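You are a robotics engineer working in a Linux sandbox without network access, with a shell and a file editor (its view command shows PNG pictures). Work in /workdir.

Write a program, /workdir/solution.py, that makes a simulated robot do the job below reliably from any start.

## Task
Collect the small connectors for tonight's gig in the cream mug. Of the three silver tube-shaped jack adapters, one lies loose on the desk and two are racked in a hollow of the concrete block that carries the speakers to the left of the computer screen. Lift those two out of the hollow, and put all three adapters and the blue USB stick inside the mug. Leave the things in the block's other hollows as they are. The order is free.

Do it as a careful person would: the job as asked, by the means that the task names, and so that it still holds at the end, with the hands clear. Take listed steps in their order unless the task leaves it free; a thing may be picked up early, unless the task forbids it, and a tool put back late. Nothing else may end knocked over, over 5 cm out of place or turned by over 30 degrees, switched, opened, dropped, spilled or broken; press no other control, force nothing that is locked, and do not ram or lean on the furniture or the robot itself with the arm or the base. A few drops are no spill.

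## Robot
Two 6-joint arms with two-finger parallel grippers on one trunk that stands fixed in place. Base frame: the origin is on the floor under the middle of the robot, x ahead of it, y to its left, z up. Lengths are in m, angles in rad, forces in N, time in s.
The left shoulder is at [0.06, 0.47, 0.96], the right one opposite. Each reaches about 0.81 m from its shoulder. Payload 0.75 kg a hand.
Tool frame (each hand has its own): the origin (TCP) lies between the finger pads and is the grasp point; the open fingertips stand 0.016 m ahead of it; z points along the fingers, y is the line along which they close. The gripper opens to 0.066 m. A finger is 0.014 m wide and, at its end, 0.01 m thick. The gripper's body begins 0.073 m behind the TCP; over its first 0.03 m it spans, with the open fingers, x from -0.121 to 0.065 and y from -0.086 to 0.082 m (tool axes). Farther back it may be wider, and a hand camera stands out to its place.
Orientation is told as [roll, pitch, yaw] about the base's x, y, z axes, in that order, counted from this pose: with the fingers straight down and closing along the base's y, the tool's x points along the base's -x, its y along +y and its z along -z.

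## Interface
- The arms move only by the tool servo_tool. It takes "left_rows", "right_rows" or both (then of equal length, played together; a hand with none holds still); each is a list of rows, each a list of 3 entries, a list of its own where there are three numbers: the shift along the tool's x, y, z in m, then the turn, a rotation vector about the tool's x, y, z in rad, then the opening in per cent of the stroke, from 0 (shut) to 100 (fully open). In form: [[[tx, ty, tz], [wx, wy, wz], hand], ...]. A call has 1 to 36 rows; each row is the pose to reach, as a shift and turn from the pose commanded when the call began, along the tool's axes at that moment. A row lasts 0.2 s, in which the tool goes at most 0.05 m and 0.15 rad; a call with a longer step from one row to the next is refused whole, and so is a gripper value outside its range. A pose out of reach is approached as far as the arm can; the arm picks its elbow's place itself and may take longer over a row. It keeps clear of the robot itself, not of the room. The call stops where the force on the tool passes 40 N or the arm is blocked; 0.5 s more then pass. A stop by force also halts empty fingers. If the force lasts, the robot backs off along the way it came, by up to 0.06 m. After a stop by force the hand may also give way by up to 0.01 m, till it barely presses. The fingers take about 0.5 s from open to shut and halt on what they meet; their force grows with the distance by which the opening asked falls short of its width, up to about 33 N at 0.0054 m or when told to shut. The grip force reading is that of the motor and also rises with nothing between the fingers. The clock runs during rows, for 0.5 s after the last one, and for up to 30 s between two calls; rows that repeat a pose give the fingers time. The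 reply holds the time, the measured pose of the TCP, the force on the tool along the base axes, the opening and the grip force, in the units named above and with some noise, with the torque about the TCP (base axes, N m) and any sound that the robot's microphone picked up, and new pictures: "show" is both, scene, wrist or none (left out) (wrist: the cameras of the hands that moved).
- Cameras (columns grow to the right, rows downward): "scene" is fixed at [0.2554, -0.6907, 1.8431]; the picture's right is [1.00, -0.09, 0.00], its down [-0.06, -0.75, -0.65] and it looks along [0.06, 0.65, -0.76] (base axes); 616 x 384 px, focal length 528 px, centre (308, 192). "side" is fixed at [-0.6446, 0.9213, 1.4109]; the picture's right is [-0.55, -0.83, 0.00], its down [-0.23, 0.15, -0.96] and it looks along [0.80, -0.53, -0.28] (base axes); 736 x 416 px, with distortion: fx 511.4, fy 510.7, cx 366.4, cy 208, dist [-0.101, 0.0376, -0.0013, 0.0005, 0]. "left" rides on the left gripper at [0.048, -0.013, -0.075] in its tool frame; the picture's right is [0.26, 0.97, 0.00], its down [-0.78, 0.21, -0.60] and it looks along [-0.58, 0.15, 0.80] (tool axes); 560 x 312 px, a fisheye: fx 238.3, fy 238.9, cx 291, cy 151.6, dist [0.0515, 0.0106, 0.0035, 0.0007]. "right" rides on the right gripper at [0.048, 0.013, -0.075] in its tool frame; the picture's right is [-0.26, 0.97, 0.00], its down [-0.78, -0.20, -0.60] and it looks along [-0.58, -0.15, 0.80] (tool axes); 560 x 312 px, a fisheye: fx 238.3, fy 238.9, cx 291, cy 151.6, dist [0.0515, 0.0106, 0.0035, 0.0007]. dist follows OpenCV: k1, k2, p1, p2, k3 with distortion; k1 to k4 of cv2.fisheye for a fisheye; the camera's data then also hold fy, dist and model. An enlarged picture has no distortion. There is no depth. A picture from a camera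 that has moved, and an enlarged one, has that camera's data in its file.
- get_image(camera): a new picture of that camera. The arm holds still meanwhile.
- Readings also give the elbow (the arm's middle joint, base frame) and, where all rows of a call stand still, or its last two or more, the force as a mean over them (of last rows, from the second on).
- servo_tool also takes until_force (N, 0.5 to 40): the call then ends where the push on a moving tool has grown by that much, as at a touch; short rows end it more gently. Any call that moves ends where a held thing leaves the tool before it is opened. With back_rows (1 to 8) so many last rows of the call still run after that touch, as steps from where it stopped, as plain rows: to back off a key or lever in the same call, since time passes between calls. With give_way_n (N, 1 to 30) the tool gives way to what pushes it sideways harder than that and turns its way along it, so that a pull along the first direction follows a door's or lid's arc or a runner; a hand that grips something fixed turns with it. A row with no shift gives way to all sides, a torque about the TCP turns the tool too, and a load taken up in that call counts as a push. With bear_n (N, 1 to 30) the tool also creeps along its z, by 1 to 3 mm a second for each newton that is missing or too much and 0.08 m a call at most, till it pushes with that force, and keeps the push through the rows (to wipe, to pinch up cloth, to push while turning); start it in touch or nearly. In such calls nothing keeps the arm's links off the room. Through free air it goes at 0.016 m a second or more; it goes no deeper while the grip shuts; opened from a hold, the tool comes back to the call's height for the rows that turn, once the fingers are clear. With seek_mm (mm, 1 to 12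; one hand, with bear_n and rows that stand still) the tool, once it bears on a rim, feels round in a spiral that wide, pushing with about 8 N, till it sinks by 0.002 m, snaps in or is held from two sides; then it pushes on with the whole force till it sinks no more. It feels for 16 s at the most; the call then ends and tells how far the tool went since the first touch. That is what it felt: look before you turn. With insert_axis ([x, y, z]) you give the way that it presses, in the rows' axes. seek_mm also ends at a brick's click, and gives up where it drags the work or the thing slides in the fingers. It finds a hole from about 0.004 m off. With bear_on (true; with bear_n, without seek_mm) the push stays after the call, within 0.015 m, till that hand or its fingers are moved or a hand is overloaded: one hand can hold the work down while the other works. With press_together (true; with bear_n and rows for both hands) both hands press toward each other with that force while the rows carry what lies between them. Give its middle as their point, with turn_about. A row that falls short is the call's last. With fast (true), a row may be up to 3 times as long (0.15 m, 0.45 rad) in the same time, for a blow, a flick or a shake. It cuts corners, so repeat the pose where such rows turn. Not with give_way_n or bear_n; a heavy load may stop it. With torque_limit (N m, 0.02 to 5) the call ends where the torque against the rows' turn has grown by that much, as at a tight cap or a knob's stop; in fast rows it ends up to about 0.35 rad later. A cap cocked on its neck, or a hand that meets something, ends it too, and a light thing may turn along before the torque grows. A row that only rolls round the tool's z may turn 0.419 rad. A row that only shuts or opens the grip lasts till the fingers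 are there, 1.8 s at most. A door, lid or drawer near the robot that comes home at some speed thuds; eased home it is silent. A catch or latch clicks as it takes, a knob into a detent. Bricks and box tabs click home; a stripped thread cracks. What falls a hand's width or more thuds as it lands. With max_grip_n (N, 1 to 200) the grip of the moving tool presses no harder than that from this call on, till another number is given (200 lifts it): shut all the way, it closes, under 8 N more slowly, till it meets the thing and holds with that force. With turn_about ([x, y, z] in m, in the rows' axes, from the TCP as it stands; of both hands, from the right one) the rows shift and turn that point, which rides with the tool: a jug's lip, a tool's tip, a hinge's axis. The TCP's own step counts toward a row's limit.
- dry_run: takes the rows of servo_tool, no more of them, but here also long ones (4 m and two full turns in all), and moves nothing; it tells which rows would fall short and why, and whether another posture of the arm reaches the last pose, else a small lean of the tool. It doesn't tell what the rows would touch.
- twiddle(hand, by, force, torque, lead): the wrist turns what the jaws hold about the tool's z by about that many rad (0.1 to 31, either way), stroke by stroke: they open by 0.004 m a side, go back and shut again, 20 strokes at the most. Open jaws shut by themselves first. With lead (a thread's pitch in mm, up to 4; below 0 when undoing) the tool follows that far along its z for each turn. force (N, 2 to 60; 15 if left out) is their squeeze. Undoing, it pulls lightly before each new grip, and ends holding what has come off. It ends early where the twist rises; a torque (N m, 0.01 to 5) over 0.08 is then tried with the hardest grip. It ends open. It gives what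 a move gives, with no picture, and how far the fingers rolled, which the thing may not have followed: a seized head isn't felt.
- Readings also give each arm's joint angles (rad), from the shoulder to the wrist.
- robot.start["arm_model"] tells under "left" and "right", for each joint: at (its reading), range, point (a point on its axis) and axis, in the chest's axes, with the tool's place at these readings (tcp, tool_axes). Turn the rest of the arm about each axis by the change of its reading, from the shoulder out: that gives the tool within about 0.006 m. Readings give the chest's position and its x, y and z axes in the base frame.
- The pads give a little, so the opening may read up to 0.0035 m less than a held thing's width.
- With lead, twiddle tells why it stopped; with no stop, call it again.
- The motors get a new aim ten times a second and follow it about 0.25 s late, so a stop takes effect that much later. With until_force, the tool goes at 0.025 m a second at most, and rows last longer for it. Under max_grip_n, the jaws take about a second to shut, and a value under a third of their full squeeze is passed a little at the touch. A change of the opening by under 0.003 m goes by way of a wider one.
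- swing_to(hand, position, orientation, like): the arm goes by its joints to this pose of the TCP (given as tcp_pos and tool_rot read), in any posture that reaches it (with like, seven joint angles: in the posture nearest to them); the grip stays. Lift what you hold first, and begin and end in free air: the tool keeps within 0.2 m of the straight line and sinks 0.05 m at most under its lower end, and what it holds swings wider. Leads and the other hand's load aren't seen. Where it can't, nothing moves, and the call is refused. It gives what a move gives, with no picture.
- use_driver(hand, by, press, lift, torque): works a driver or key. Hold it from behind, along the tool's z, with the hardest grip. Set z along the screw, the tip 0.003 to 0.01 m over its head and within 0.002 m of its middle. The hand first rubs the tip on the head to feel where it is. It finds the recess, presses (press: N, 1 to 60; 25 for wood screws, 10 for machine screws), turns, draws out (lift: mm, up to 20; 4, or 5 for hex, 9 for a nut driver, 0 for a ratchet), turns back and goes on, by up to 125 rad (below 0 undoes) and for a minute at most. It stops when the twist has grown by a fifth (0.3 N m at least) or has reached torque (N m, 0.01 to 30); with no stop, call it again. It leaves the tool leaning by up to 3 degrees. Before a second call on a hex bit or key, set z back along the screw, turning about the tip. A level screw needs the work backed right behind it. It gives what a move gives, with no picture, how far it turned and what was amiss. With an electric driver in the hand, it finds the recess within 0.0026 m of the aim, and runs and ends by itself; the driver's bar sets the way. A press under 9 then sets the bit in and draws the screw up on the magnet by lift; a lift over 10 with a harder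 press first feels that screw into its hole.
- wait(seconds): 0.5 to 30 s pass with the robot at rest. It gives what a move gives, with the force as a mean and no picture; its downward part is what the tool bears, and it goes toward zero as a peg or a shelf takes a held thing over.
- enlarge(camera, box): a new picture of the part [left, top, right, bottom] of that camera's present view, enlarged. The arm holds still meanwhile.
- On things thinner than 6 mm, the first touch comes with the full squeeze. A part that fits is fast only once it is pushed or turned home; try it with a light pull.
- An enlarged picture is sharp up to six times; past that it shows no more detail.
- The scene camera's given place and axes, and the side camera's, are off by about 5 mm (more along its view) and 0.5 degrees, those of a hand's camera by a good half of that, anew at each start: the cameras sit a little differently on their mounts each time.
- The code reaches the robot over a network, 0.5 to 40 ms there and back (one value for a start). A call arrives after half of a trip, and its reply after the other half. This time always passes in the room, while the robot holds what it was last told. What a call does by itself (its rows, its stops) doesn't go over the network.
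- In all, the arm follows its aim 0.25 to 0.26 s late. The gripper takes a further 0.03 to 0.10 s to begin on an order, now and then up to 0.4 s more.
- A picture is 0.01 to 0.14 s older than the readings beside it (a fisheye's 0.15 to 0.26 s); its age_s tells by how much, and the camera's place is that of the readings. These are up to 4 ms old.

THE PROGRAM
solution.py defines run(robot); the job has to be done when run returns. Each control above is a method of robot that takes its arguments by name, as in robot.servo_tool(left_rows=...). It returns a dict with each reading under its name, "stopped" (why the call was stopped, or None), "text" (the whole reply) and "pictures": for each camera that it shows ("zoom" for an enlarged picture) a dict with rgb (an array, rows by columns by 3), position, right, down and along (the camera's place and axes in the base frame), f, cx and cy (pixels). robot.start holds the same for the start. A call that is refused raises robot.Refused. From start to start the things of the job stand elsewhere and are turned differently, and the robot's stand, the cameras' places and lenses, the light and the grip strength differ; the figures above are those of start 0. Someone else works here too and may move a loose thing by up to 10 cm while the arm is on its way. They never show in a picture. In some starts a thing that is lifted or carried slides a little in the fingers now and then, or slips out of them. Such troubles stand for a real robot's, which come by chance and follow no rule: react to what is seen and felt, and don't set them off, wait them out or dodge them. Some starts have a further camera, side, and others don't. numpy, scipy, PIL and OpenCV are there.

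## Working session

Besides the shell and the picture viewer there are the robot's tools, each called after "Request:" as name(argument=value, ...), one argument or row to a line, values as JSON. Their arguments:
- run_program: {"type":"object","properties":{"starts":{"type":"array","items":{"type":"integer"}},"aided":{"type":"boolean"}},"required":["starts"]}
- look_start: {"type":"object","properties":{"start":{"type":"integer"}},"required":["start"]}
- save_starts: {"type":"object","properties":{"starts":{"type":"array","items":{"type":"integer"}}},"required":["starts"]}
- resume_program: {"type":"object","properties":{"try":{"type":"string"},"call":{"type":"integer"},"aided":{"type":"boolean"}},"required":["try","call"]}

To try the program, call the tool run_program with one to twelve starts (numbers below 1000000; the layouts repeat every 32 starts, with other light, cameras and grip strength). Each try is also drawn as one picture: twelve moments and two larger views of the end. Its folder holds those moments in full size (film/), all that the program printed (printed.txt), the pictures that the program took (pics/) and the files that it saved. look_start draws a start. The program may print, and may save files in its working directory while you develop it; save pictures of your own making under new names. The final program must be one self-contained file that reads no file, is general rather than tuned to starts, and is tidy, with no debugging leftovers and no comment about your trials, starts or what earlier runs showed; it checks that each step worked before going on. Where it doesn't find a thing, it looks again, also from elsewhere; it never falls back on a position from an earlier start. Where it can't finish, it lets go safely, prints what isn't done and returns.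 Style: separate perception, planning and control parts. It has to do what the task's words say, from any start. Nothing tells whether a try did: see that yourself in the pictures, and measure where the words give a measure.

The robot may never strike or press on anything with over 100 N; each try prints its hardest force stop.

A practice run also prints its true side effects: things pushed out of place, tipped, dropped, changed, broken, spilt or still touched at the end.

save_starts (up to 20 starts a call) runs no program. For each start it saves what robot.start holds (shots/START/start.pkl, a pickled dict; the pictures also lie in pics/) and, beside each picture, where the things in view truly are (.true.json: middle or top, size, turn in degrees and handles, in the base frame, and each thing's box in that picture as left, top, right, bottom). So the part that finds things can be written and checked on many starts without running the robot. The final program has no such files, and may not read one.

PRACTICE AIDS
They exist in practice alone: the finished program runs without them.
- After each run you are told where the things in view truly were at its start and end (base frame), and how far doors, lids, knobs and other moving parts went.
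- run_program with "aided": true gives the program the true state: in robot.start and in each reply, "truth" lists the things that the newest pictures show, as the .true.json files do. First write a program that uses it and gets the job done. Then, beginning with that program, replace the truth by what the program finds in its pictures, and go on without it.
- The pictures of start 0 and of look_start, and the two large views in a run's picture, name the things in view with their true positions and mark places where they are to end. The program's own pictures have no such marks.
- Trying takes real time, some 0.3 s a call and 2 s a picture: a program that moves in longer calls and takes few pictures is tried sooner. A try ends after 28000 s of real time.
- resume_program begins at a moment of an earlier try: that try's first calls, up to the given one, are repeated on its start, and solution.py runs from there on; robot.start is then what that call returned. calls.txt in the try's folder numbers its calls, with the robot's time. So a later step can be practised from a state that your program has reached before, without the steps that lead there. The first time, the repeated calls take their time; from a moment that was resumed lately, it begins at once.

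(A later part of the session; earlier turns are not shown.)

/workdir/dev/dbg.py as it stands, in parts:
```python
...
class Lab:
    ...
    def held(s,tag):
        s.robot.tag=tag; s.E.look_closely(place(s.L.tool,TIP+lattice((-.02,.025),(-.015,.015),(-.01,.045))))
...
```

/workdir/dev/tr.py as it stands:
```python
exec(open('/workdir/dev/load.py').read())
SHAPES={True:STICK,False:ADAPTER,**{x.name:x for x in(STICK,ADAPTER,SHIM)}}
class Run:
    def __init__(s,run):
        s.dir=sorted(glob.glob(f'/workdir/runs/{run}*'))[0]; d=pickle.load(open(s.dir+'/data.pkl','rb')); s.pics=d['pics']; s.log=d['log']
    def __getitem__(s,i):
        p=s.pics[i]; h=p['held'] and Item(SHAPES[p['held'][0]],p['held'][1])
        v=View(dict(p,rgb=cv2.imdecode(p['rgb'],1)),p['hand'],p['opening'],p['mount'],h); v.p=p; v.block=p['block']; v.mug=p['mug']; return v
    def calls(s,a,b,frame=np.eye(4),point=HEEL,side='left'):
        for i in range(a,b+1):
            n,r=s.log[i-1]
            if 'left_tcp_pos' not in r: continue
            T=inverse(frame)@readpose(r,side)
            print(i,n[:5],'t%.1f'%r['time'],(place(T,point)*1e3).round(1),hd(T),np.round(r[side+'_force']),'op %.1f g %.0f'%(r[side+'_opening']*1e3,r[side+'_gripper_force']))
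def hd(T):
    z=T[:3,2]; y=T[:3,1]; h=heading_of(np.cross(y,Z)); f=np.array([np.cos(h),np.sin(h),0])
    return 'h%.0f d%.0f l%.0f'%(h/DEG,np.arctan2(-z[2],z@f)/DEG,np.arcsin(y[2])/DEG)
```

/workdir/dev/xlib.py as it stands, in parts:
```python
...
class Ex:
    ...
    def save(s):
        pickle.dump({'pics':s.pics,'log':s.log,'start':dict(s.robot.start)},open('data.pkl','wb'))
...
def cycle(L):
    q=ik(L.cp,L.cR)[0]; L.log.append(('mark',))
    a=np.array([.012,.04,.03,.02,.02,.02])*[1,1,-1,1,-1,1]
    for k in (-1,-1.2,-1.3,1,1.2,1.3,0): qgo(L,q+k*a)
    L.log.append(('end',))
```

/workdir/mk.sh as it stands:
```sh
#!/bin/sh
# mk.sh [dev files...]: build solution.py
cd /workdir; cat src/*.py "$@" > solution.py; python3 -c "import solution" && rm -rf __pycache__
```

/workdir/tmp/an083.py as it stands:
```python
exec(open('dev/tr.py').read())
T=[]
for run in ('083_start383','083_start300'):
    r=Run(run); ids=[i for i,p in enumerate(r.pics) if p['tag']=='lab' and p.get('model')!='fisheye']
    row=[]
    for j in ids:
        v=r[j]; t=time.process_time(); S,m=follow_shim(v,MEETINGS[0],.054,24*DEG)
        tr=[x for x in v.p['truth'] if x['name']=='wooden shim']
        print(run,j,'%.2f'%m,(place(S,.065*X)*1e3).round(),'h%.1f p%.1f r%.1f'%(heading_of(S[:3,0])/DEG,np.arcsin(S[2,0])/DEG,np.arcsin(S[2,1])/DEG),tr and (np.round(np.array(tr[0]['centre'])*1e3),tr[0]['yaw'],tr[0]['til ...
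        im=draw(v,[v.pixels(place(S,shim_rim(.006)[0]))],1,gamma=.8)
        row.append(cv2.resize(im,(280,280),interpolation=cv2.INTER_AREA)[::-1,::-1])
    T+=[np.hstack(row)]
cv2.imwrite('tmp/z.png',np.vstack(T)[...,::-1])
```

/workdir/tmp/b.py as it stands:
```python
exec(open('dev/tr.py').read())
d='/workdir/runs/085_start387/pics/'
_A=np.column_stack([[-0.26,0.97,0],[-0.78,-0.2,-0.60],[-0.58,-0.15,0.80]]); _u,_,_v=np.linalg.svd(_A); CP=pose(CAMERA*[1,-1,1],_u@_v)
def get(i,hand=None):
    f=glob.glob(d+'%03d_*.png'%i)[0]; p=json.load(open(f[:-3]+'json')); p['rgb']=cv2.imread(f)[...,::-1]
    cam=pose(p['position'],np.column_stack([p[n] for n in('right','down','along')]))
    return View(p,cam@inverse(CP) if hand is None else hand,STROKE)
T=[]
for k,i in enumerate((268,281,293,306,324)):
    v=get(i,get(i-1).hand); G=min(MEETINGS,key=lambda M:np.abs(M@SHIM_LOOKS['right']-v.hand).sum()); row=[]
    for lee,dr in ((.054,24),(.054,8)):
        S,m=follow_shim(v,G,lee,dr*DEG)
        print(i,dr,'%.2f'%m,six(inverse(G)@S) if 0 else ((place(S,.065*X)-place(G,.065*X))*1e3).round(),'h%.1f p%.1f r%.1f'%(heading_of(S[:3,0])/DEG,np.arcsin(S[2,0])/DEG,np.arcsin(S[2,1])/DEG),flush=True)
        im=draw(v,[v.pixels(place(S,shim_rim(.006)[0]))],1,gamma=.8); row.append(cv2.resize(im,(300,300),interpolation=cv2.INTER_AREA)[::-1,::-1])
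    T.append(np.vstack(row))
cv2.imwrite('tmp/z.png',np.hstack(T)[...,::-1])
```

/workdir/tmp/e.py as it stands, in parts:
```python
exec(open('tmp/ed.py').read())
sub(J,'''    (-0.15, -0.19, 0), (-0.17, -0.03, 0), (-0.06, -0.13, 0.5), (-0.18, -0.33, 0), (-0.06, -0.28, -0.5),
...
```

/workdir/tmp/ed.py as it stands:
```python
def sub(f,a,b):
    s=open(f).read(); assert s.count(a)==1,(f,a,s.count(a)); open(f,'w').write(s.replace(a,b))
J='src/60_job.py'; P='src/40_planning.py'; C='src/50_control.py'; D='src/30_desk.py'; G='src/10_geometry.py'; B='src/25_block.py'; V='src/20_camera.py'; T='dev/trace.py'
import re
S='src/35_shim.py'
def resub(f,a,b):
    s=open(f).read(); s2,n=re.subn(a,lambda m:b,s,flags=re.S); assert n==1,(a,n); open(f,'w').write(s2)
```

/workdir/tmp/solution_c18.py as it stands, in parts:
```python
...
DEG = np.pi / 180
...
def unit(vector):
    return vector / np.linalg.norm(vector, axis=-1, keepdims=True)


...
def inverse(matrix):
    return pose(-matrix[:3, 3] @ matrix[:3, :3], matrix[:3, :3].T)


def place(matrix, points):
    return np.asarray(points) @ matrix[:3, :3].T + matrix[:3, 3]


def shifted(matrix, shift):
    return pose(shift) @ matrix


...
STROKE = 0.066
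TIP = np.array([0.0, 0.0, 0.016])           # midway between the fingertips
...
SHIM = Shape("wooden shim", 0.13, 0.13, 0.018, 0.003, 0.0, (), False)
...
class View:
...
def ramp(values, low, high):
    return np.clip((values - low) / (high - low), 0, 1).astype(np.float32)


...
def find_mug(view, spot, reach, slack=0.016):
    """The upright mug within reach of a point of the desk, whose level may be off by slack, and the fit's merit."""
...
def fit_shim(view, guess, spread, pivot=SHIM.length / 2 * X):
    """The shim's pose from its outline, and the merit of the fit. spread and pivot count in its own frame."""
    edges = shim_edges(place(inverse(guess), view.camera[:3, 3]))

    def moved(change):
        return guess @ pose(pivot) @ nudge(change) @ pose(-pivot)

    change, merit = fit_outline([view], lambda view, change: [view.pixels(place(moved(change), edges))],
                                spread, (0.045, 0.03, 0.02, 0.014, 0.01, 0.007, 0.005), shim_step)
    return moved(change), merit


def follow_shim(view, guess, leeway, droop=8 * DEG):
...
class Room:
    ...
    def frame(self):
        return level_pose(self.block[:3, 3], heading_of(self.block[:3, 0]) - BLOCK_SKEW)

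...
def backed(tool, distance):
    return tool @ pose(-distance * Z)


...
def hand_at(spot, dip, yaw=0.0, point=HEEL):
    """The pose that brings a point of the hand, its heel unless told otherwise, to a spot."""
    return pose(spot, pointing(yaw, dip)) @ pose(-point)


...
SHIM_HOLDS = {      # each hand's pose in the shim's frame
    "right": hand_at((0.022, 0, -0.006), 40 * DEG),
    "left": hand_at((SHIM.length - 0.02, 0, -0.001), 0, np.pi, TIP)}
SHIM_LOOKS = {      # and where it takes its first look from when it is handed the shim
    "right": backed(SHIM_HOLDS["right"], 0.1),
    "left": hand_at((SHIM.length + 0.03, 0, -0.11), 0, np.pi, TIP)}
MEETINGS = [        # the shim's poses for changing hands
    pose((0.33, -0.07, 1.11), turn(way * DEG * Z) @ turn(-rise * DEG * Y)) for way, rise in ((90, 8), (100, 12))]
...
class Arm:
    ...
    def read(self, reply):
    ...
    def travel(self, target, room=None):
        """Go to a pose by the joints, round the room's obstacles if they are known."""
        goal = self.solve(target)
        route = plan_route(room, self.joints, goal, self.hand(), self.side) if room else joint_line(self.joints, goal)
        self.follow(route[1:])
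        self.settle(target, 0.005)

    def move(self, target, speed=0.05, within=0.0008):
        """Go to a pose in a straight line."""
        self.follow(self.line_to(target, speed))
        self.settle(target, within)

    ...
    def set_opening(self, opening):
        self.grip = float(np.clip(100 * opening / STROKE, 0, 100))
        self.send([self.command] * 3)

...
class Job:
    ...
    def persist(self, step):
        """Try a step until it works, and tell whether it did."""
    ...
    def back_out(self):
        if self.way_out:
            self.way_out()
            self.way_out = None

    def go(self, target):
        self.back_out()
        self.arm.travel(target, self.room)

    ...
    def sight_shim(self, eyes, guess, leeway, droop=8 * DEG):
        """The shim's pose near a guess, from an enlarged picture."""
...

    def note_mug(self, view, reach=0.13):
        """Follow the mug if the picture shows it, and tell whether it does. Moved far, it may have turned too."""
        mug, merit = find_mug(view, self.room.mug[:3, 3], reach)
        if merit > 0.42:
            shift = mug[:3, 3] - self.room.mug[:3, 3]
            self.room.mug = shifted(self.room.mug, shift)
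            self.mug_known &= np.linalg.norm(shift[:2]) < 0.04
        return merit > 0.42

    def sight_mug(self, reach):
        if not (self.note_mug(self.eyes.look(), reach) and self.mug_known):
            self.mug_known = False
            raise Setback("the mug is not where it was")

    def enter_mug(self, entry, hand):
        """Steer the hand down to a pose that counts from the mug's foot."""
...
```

View /workdir/tmp/z.png

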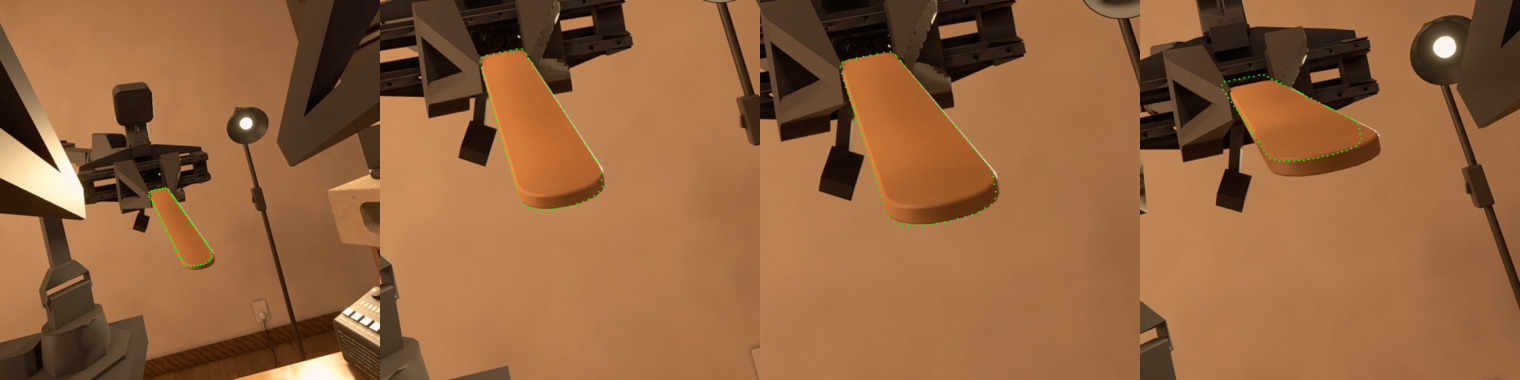

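```bash
cd /workdir; python - <<'E'
exec(open('tmp/ed.py').read())
sub(S,'''    """The shim's pose from its outline, and the merit of the fit. spread and pivot count in its own frame."""
''','''    """The shim's pose from its outline, and the merit of the fit. spread and pivot count in its own frame.

    Seen edge-on it looks like any sliver, so such a fit has no merit.
    """
''')
sub(S,'''    return moved(change), merit

''','''    sight = unit(place(inverse(moved(change)), view.camera[:3, 3]) - SHIM.length / 2 * X)
    return moved(change), merit * ramp(abs(sight[2]), 0.05, 0.11)

''')
sub(P,'''SHIM_LOOKS = {      # and where it takes its first look from when it is handed the shim
    "right": backed(SHIM_HOLDS["right"], 0.1),
    "left": hand_at((SHIM.length + 0.03, 0, -0.11), 0, np.pi, TIP)}
''','''SHIM_LOOKS = {      # its pose for the first look when it is handed the shim, and how far that may then droop
    "right": (backed(SHIM_HOLDS["right"], 0.1), 8 * DEG),
    "left": (hand_at((SHIM.length + 0.03, 0, -0.11), 0, np.pi, TIP), 24 * DEG)}
''')
resub(J,r'''        arm, hold, shim = taker.arm, SHIM_HOLDS\[taker.arm.side\], next\(meetings\)\n.*?        arm.move\(shim @ hold\)\n''','''        arm, shim = taker.arm, next(meetings)
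        hold, (look, droop) = SHIM_HOLDS[arm.side], SHIM_LOOKS[arm.side]
        self.back_out()
        arm.travel(backed(shim @ look, 0.04), self.room)
        arm.set_opening(STROKE)
        giver.arm.travel(shim @ inverse(giver.arm.held.pose), self.room)
        arm.move(shim @ look, 0.1, 0.003)
        shim = self.sight_shim(taker, shim, 0.054, droop)
        arm.move(backed(shim @ hold, 0.11), 0.1, 0.01)
        self.way_out = functools.partial(arm.move, arm.tool, 0.1, 0.01)
        for distance, leeway in ((0.07, 0.018), (0.035, 0.009)):
            arm.move(backed(shim @ hold, distance), within=0.0015)
            shim = self.sight_shim(taker, shim, leeway)
        arm.move(shim @ hold, within=0.0015)
        with contextlib.suppress(Setback):      # the last look is a flat one, and only refines the aim
            shim = self.sight_shim(taker, shim, 0.009)
        arm.move(shim @ hold)
''')
resub(J,r'''    def note_mug\(self, view, reach=0.13\):.*?        return merit > 0.42\n''','''    def note_mug(self, view, reach=0.13):
        """Follow the mug if the picture shows it, and tell whether it does.

        Where it was, a glimpse past the fingers will do. Moved far, it may have turned too.
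        """
        mug, merit = find_mug(view, self.room.mug[:3, 3], reach)
        if merit < 0.15:
            return False
        shift = mug[:3, 3] - self.room.mug[:3, 3]
        if merit < 0.42 and np.linalg.norm(shift) > 0.007:
            return False
        self.room.mug = shifted(self.room.mug, shift)
        self.mug_known &= np.linalg.norm(shift[:2]) < 0.04
        return True
''')
E
cat > tmp/lab.py <<'E'
def _collect(s):
    s.go(backed(MEETINGS[0] @ SHIM_HOLDS["left"], 0.12))
    if not s.persist(s.take_shim): return
    for k in range(2):
        lend, give_back = (functools.partial(s.pass_shim, *pair, itertools.cycle(MEETINGS[k:]+MEETINGS[:k])) for pair in ((s.helper, s.eyes), (s.eyes, s.helper)))
        print('lend',s.persist(lend))
        if s.arm.held:
            s.persist(s.sight_held_shim); print('back',s.persist(give_back))
    s.persist(s.lay_shim_back); s.persist(s.park_other_arm)
Job.collect=_collect
Job.tidy_up=lambda s:None
Job.stand_clear=lambda s:None
Job.locate_mug=lambda s:None
E
./mk.sh dev/trace.py; python tmp/b.py & python tmp/an083.py; wait; ./mk.sh dev/trace.py tmp/lab.py; awk 'length>120' src/*.py
```

```text
083_start383 17 0.96 [ 293.  -22. 1079.] h89.6 p5.5 r-0.4 (array([ 324.,  -14., 1104.]), -86.0, 3) 14.5s
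083_start383 19 0.99 [ 305.  -24. 1102.] h89.8 p12.2 r-0.2 (array([ 338.,  -16., 1128.]), -87.0, 10) 12.2s
083_start383 21 0.78 [ 285.    8. 1048.] h86.8 p-9.2 r0.2 (array([ 312.,  -20., 1080.]), -87.0, 8) 12.7s
083_start383 23 1.00 [ 298.  -32. 1074.] h86.8 p-14.2 r-1.3 (array([ 329.,  -23., 1098.]), -88.0, 18) 12.3s
083_start300 17 0.94 [ 346.    3. 1127.] h94.7 p0.5 r-0.2 (array([ 332.,   -6., 1117.]), -88.0, 3) 11.9s
083_start300 19 0.81 [ 356.   11. 1148.] h95.5 p6.1 r-0.7 (array([ 344.,   -7., 1145.]), -88.0, 11) 12.4s
083_start300 21 0.95 [ 329.    1. 1092.] h94.9 p-10.3 r-0.1 (array([ 313.,  -10., 1084.]), -88.0, 8) 12.5s
083_start300 23 0.75 [ 345.  -13. 1108.] h94.0 p-14.6 r-0.3 (array([ 329.,  -13., 1099.]), -88.0, 18) 12.5s
Traceback (most recent call last):
  File "/workdir/tmp/b.py", line 10, in <module>
    v=get(i,get(i-1).hand); G=min(MEETINGS,key=lambda M:np.abs(M@SHIM_LOOKS['right']-v.hand).sum()); row=[]
                              ~~~^^^^^^^^^^^^^^^^^^^^^^^^^^^^^^^^^^^^^^^^^^^^^^^^^^^^^^^^^^^^^^^^^^
  File "/workdir/tmp/b.py", line 10, in <lambda>
    v=get(i,get(i-1).hand); G=min(MEETINGS,key=lambda M:np.abs(M@SHIM_LOOKS['right']-v.hand).sum()); row=[]
                                                               ~^~~~~~~~~~~~~~~~~~~~
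ValueError: setting an array element with a sequence. The requested array has an inhomogeneous shape after 1 dimensions. The detected shape was (2,) + inhomogeneous part.
```

```bash
cd /workdir; ls runs/085_start390/pics | grep png | tail -12; python - <<'E'
from PIL import Image
import glob
fs=sorted(glob.glob('/workdir/runs/085_start390/pics/*_left.png'))[-9:]
im=Image.new('RGB',(1680,936))
for k,f in enumerate(fs): im.paste(Image.open(f).convert('RGB'),((k%3)*560,(k//3)*312))
im.save('/workdir/tmp/z1.png')
E
```

```text
218_zoom.png
221_left.png
224_left.png
226_left.png
241_left.png
250_left.png
258_left.png
264_left.png
266_left.png
275_left.png
278_left.png
280_left.png
```

View /workdir/runs/085_start390/film.png

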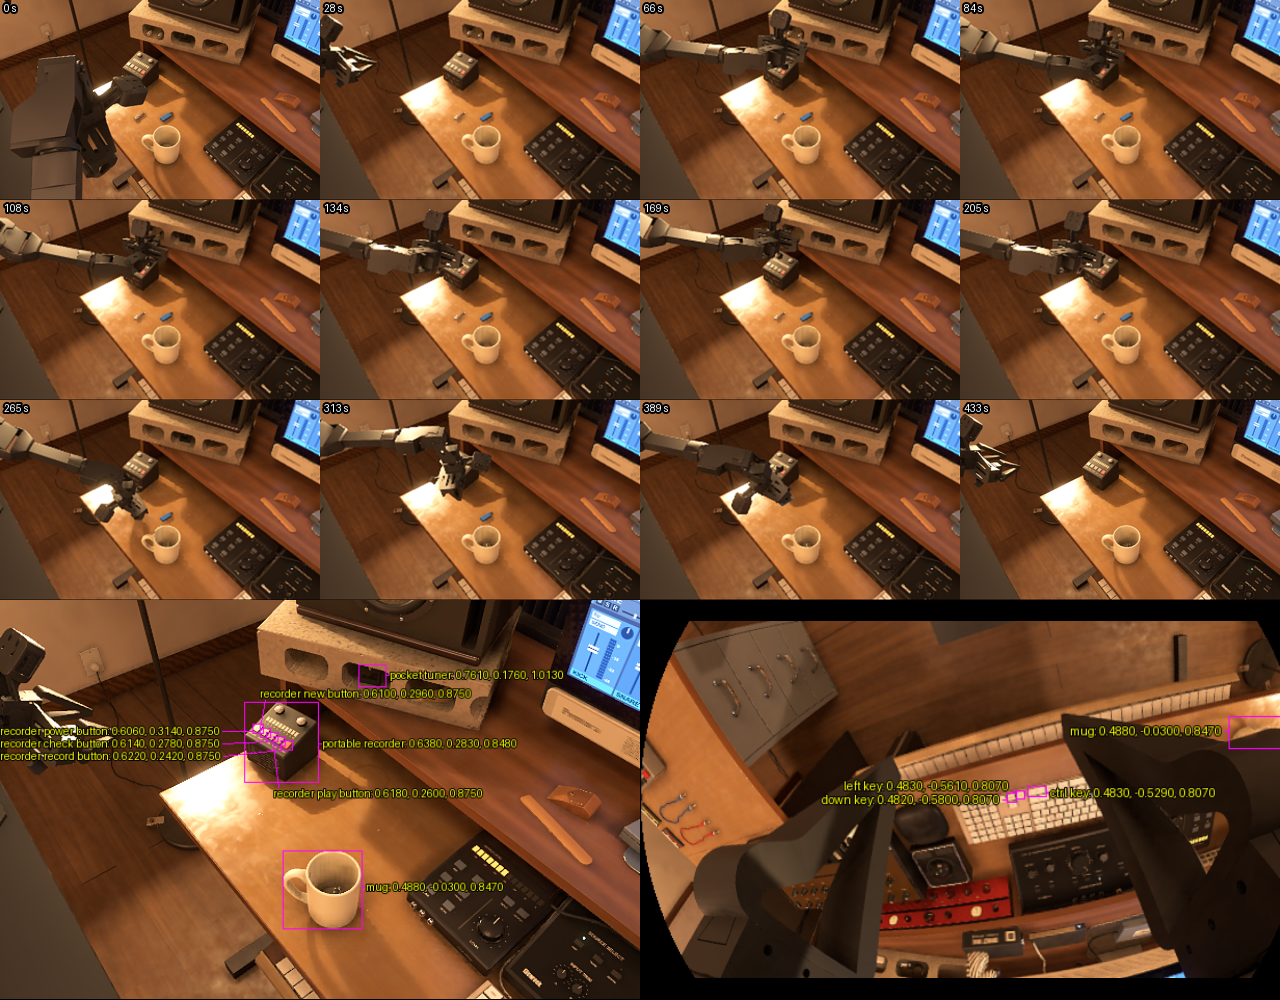

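```bash
cd /workdir; sed -i "s/SHIM_LOOKS\['right'\]-/SHIM_LOOKS['right'][0]-/" tmp/b.py; python tmp/b.py; python - <<'E'
from PIL import Image
import glob
fs=sorted(glob.glob('/workdir/runs/085_start390/pics/*_left.png'))
import os
sel=[f for f in fs if int(os.path.basename(f)[:3])>=200]
im=Image.new('RGB',(1600,900))
for k,f in enumerate(sel[:3]+sel[-5:]):
    im.paste(Image.open(f).convert('RGB').resize((400,223)),((k%4)*400,(k//4)*223))
for k,f in enumerate(sel[-2:]):
    im.paste(Image.open(f).convert('RGB').crop((180,0,420,135)).resize((800,450),Image.LANCZOS),(k*800,450))
im.save('/workdir/tmp/z1.png')
E
```

```text
268 24 0.89 [10. 10.  6.] h92.8 p6.1 r0.8
268 8 0.89 [10. 10.  6.] h92.8 p6.1 r0.8
281 24 0.85 [ 6. 21.  3.] h103.3 p12.4 r-0.1
281 8 0.85 [ 6. 21.  3.] h103.3 p12.4 r-0.1
293 24 0.86 [11. 15. -1.] h93.9 p11.3 r-0.3
293 8 0.86 [11. 15. -1.] h93.9 p11.3 r-0.3
306 24 0.86 [ 6. 19.  1.] h103.2 p16.8 r-0.5
306 8 0.86 [ 6. 19.  1.] h103.2 p16.8 r-0.5
324 24 0.85 [11.  9.  2.] h93.1 p10.4 r0.2
324 8 0.85 [11.  9.  2.] h93.1 p10.4 r0.2
```

View /workdir/tmp/z1.png

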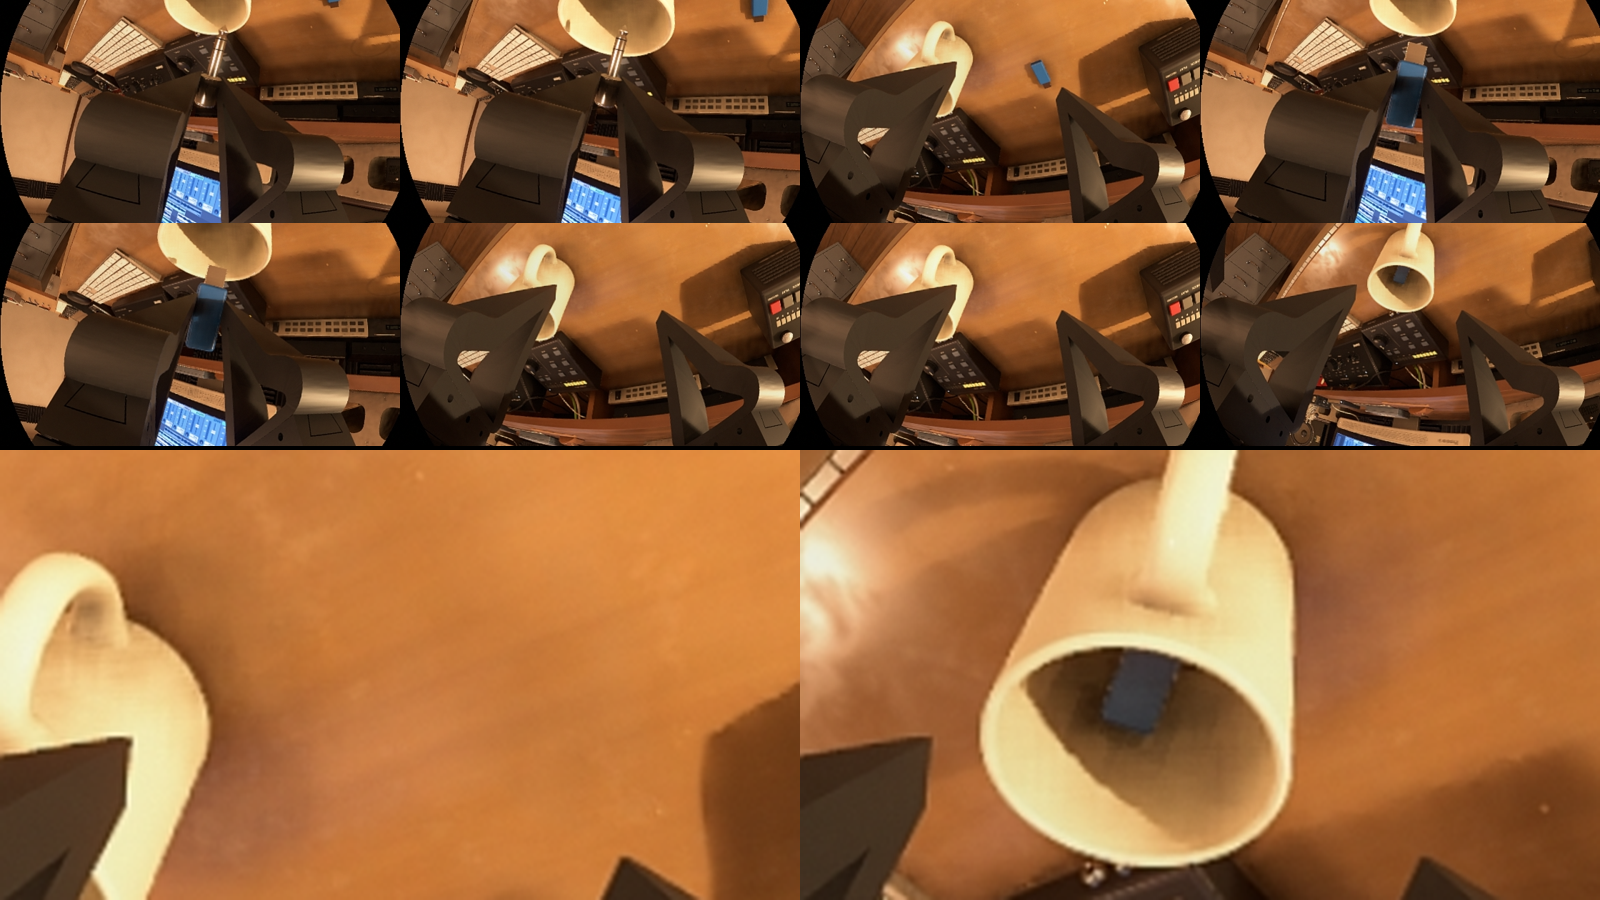

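Request:
run_program(
  starts=[387,394,381],
  aided=true,
)

```text
start 387: the program ran to its end; ended at 291 s after 122 calls; force stops 0; side effects: wooden shim tipped; wooden shim was pushed out of place; wooden shim was dropped, not set down; picture: runs/086_start387/film.png
truly, at the start (base frame, m): jack adapter middle [0.642, 0.283, 1.0], turned -58.0 degrees; mug middle [0.461, -0.057, 0.847], turned 33.0 degrees; jack adapter middle [0.664, 0.25, 1.0], turned -60.0 degrees; jack adapter middle [0.474, 0.13, 0.806], turned -90.0 degrees; usb stick middle [0.546, 0.07, 0.804], turned -90.0 degrees; ctrl key middle [0.44, -0.289, 0.807], slid to -0.0 (shut 0.0, open 0.002); fn key middle [0.439, -0.313, 0.807], slid to -0.0 (shut 0.0, open 0.002); shift key middle [0.458, -0.299, 0.809], slid to -0.0 (shut 0.0, open 0.002); caps key middle [0.476, -0.295, 0.81], slid to -0.0 (shut 0.0, open 0.002); alt key middle [0.439, -0.336, 0.807], slid to -0.0 (shut 0.0, open 0.002); z key middle [0.457, -0.329, 0.809], slid to -0.0 (shut 0.0, open 0.002); tab key middle [0.494, -0.293, 0.812], slid to -0.0 (shut 0.0, open 0.002); a key middle [0.475, -0.321, 0.81], slid to -0.0 (shut 0.0, open 0.002); tick key middle [0.512, -0.289, 0.814], slid to -0.0 (shut 0.0, open 0.002); q key middle [0.493, -0.316, 0.812], slid to -0.0 (shut 0.0, open 0.002); interface mute button middle [0.574, -0.165, 0.836], slid to -0.0 (shut 0.0, open 0.002)
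truly, at the end (base frame, m): jack adapter middle [0.642, 0.283, 1.0], turned -58.0 degrees; mug middle [0.461, -0.057, 0.847], turned 33.0 degrees; jack adapter middle [0.664, 0.25, 1.0], turned -60.0 degrees; jack adapter middle [0.474, 0.13, 0.806], turned -90.0 degrees; usb stick middle [0.546, 0.07, 0.804], turned -90.0 degrees; controller active button middle [0.634, -0.433, 0.896], slid to -0.0 (shut 0.0, open 0.002); controller passive button middle [0.635, -0.461, 0.897], slid to -0.0 (shut 0.0, open 0.002); controller synth button middle [0.631, -0.381, 0.893], slid to -0.0 (shut 0.0, open 0.002); controller tape button middle [0.631, -0.355, 0.893], slid to -0.0 (shut 0.0, open 0.002); controller mute button middle [0.635, -0.489, 0.897], slid to -0.0 (shut 0.0, open 0.002); controller phones knob middle [0.6, -0.419, 0.875], turned to 0.0 degrees (shut 0.0, open 270.0); slim hard drive middle [0.728, -0.548, 0.98], turned -90.0 degrees; controller volume knob middle [0.597, -0.471, 0.877], turned to 100.0 degrees (shut 0.0, open 270.0); controller daw button middle [0.631, -0.327, 0.893], slid to -0.0 (shut 0.0, open 0.002); grey backup drive middle [0.775, -0.345, 0.986], turned -100.0 degrees; controller trim b knob middle [0.593, -0.361, 0.869], turned to 150.0 degrees (shut 0.0, open 270.0)
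truly, parts that move: ctrl key slides from 0 (shut) to 2 (open) mm: -0 at the start, -0 to -0 on the way, -0 at the end; fn key slides from 0 (shut) to 2 (open) mm: -0 at the start, -0 to -0 on the way, -0 at the end; shift key slides from 0 (shut) to 2 (open) mm: -0 at the start, -0 to -0 on the way, -0 at the end; caps key slides from 0 (shut) to 2 (open) mm: -0 at the start, -0 to -0 on the way, -0 at the end; alt key slides from 0 (shut) to 2 (open) mm: -0 at the start, -0 to -0 on the way, -0 at the end; z key slides from 0 (shut) to 2 (open) mm: -0 at the start, -0 to -0 on the way, -0 at the end; tab key slides from 0 (shut) to 2 (open) mm: -0 at the start, -0 to -0 on the way, -0 at the end; a key slides from 0 (shut) to 2 (open) mm: -0 at the start, -0 to -0 on the way, -0 at the end
Setback: the wooden shim has slipped out of the fingers
Setback: no shim was found on the shelf
Setback: no shim was found on the shelf
Setback: no shim was found on the shelf
Setback: no shim was found on the shelf
Not seen to go into the mug: 3 x jack adapter, 1 x USB stick.
The wooden shim was not seen back on the shelf.
The mug was not seen standing in its place.
calls 122 pics 30 cpu 80

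start 394: the program ran to its end; ended at 384 s after 201 calls; force stops 0; side effects: none; picture: runs/086_start394/film.png
truly, at the start (base frame, m): jack adapter middle [0.642, 0.283, 1.0], turned -58.0 degrees; mug middle [0.428, 0.01, 0.847], turned -62.0 degrees; jack adapter middle [0.664, 0.25, 1.0], turned -60.0 degrees; jack adapter middle [0.474, 0.13, 0.806], turned -90.0 degrees; usb stick middle [0.546, 0.07, 0.804], turned -90.0 degrees; floor lamp switch middle [0.585, 0.93, 0.991], turned to 24.0 degrees (shut 0.0, open 24.0); ctrl key middle [0.44, -0.289, 0.807], slid to -0.0 (shut 0.0, open 0.002); piano f 2 key middle [0.391, -0.119, 0.73], turned to -0.0 degrees (shut 0.0, open 3.0); piano e 2 key middle [0.392, -0.096, 0.73], turned to -0.0 degrees (shut 0.0, open 3.0); piano g 2 key middle [0.392, -0.142, 0.73], turned to -0.0 degrees (shut 0.0, open 3.0); piano d 2 key middle [0.393, -0.072, 0.731], turned to -0.0 degrees (shut 0.0, open 3.0); piano a 2 key middle [0.392, -0.167, 0.73], turned to -0.0 degrees (shut 0.0, open 3.0); piano c 2 key middle [0.392, -0.048, 0.73], turned to -0.0 degrees (shut 0.0, open 3.0); piano b 2 key middle [0.391, -0.19, 0.73], turned to -0.0 degrees (shut 0.0, open 3.0); shift key middle [0.458, -0.299, 0.809], slid to -0.0 (shut 0.0, open 0.002); piano c 3 key middle [0.392, -0.213, 0.73], turned to -0.0 degrees (shut 0.0, open 3.0)
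truly, at the end (base frame, m): jack adapter middle [0.642, 0.283, 1.0], turned -58.0 degrees; mug middle [0.428, 0.01, 0.847], turned -62.0 degrees; jack adapter middle [0.664, 0.25, 1.0], turned -60.0 degrees; jack adapter middle [0.474, 0.13, 0.806], turned -90.0 degrees; usb stick middle [0.546, 0.07, 0.804], turned -90.0 degrees; recorder record button middle [0.572, 0.242, 0.875], slid to -0.0 (shut 0.0, open 0.002); recorder play button middle [0.568, 0.26, 0.875], slid to -0.0 (shut 0.0, open 0.002); left key middle [0.433, -0.561, 0.807], slid to -0.0 (shut 0.0, open 0.002); recorder check button middle [0.564, 0.278, 0.875], slid to -0.0 (shut 0.0, open 0.002); down key middle [0.432, -0.58, 0.807], slid to -0.0 (shut 0.0, open 0.002); ctrl key middle [0.434, -0.529, 0.807], slid to -0.0 (shut 0.0, open 0.002); right key middle [0.432, -0.599, 0.807], slid to -0.0 (shut 0.0, open 0.002); recorder new button middle [0.56, 0.296, 0.875], slid to -0.0 (shut 0.0, open 0.002); menu key middle [0.434, -0.499, 0.807], slid to -0.0 (shut 0.0, open 0.002); pad 0 key middle [0.431, -0.631, 0.807], slid to -0.0 (shut 0.0, open 0.002); recorder power button middle [0.556, 0.314, 0.875], slid to -0.0 (shut 0.0, open 0.002)
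truly, parts that move: floor lamp switch turns from 0 (shut) to 24 (open) degrees: 24 at the start, 24 to 24 on the way, 24 at the end; ctrl key slides from 0 (shut) to 2 (open) mm: -0 at the start, -0 to -0 on the way, -0 at the end; piano f 2 key turns from 0 (shut) to 3 (open) degrees: -0 at the start, -0 to -0 on the way, -0 at the end; piano e 2 key turns from 0 (shut) to 3 (open) degrees: -0 at the start, -0 to -0 on the way, -0 at the end; piano g 2 key turns from 0 (shut) to 3 (open) degrees: -0 at the start, -0 to -0 on the way, -0 at the end; piano d 2 key turns from 0 (shut) to 3 (open) degrees: -0 at the start, -0 to -0 on the way, -0 at the end; piano a 2 key turns from 0 (shut) to 3 (open) degrees: -0 at the start, -0 to -0 on the way, -0 at the end; piano c 2 key turns from 0 (shut) to 3 (open) degrees: -0 at the start, -0 to -0 on the way, -0 at the end
lend True
back True
lend True
back True
Not seen to go into the mug: 3 x jack adapter, 1 x USB stick.
The mug was not seen standing in its place.
calls 201 pics 50 cpu 71

start 381: the program ran to its end; ended at 396 s after 203 calls; force stops 0; side effects: none; picture: runs/086_start381/film.png
truly, at the start (base frame, m): jack adapter middle [0.642, 0.283, 1.0], turned -58.0 degrees; mug middle [0.419, 0.01, 0.847], turned 29.0 degrees; jack adapter middle [0.664, 0.25, 1.0], turned -60.0 degrees; jack adapter middle [0.474, 0.13, 0.806], turned -90.0 degrees; usb stick middle [0.546, 0.07, 0.804], turned -90.0 degrees; floor lamp switch middle [0.585, 0.93, 0.991], turned to 24.0 degrees (shut 0.0, open 24.0); piano e 2 key middle [0.392, -0.097, 0.73], turned to -0.0 degrees (shut 0.0, open 3.0); piano f 2 key middle [0.391, -0.119, 0.73], turned to -0.0 degrees (shut 0.0, open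 3.0); piano d 2 key middle [0.393, -0.072, 0.731], turned to -0.0 degrees (shut 0.0, open 3.0); piano g 2 key middle [0.392, -0.143, 0.73], turned to -0.0 degrees (shut 0.0, open 3.0); piano c 2 key middle [0.392, -0.048, 0.73], turned to -0.0 degrees (shut 0.0, open 3.0); piano a 2 key middle [0.392, -0.167, 0.73], turned to -0.0 degrees (shut 0.0, open 3.0); piano b 2 key middle [0.391, -0.191, 0.73], turned to -0.0 degrees (shut 0.0, open 3.0); shift key middle [0.458, -0.299, 0.809], slid to -0.0 (shut 0.0, open 0.002); piano c 3 key middle [0.392, -0.213, 0.73], turned to -0.0 degrees (shut 0.0, open 3.0); interface link button middle [0.575, -0.129, 0.836], slid to -0.0 (shut 0.0, open 0.002)
truly, at the end (base frame, m): jack adapter middle [0.642, 0.283, 1.0], turned -58.0 degrees; mug middle [0.419, 0.01, 0.847], turned 29.0 degrees; jack adapter middle [0.664, 0.25, 1.0], turned -60.0 degrees; jack adapter middle [0.474, 0.13, 0.806], turned -90.0 degrees; usb stick middle [0.546, 0.07, 0.804], turned -90.0 degrees; recorder record button middle [0.572, 0.242, 0.875], slid to -0.0 (shut 0.0, open 0.002); recorder play button middle [0.568, 0.26, 0.875], slid to -0.0 (shut 0.0, open 0.002); recorder check button middle [0.564, 0.278, 0.875], slid to -0.0 (shut 0.0, open 0.002); left key middle [0.433, -0.561, 0.807], slid to -0.0 (shut 0.0, open 0.002); down key middle [0.432, -0.58, 0.807], slid to -0.0 (shut 0.0, open 0.002); ctrl key middle [0.433, -0.529, 0.807], slid to -0.0 (shut 0.0, open 0.002); right key middle [0.432, -0.599, 0.807], slid to -0.0 (shut 0.0, open 0.002); recorder new button middle [0.56, 0.296, 0.875], slid to -0.0 (shut 0.0, open 0.002); menu key middle [0.434, -0.499, 0.807], slid to -0.0 (shut 0.0, open 0.002); pad 0 key middle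 [0.431, -0.631, 0.807], slid to -0.0 (shut 0.0, open 0.002); recorder power button middle [0.556, 0.314, 0.875], slid to -0.0 (shut 0.0, open 0.002)
truly, parts that move: floor lamp switch turns from 0 (shut) to 24 (open) degrees: 24 at the start, 24 to 24 on the way, 24 at the end; piano e 2 key turns from 0 (shut) to 3 (open) degrees: -0 at the start, -0 to -0 on the way, -0 at the end; piano f 2 key turns from 0 (shut) to 3 (open) degrees: -0 at the start, -0 to -0 on the way, -0 at the end; piano d 2 key turns from 0 (shut) to 3 (open) degrees: -0 at the start, -0 to -0 on the way, -0 at the end; piano g 2 key turns from 0 (shut) to 3 (open) degrees: -0 at the start, -0 to -0 on the way, -0 at the end; piano c 2 key turns from 0 (shut) to 3 (open) degrees: -0 at the start, -0 to -0 on the way, -0 at the end; piano a 2 key turns from 0 (shut) to 3 (open) degrees: -0 at the start, -0 to -0 on the way, -0 at the end; piano b 2 key turns from 0 (shut) to 3 (open) degrees: -0 at the start, -0 to -0 on the way, -0 at the end
lend True
back True
lend True
back True
Not seen to go into the mug: 3 x jack adapter, 1 x USB stick.
The mug was not seen standing in its place.
calls 203 pics 50 cpu 70
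```

```bash
cd /workdir; grep -n "STOP\|EXC\|grip_shim" runs/086_start387/trace.txt | cut -c1-160 | head -4; ./mk.sh; cp solution.py tmp/solution_c19.py; rm -rf tmp/src_c19; cp -r src tmp/src_c19; awk 'length>120' solution.py; grep -c "Spy\|pickle" solution.py
```

```text
24:69   grip_shim p13 op 17.3 j[ 642  283 1000] y-58 t90 m[461 -57 847] y33 t0 j[ 664  250 1000] y-60 t90 j[474 130 806] y-90 t90 u[546  70 804] y-90 t90 w[ 654
25:71 STOP stopped in row 8 (right hand): the held thing left the tool; the commanded pose is now the measured one 
27:72 EXC in take_shim Setback('the wooden shim has slipped out of the fingers')
37:86 EXC in take_shim Setback('no shim was found on the shelf')
0
```

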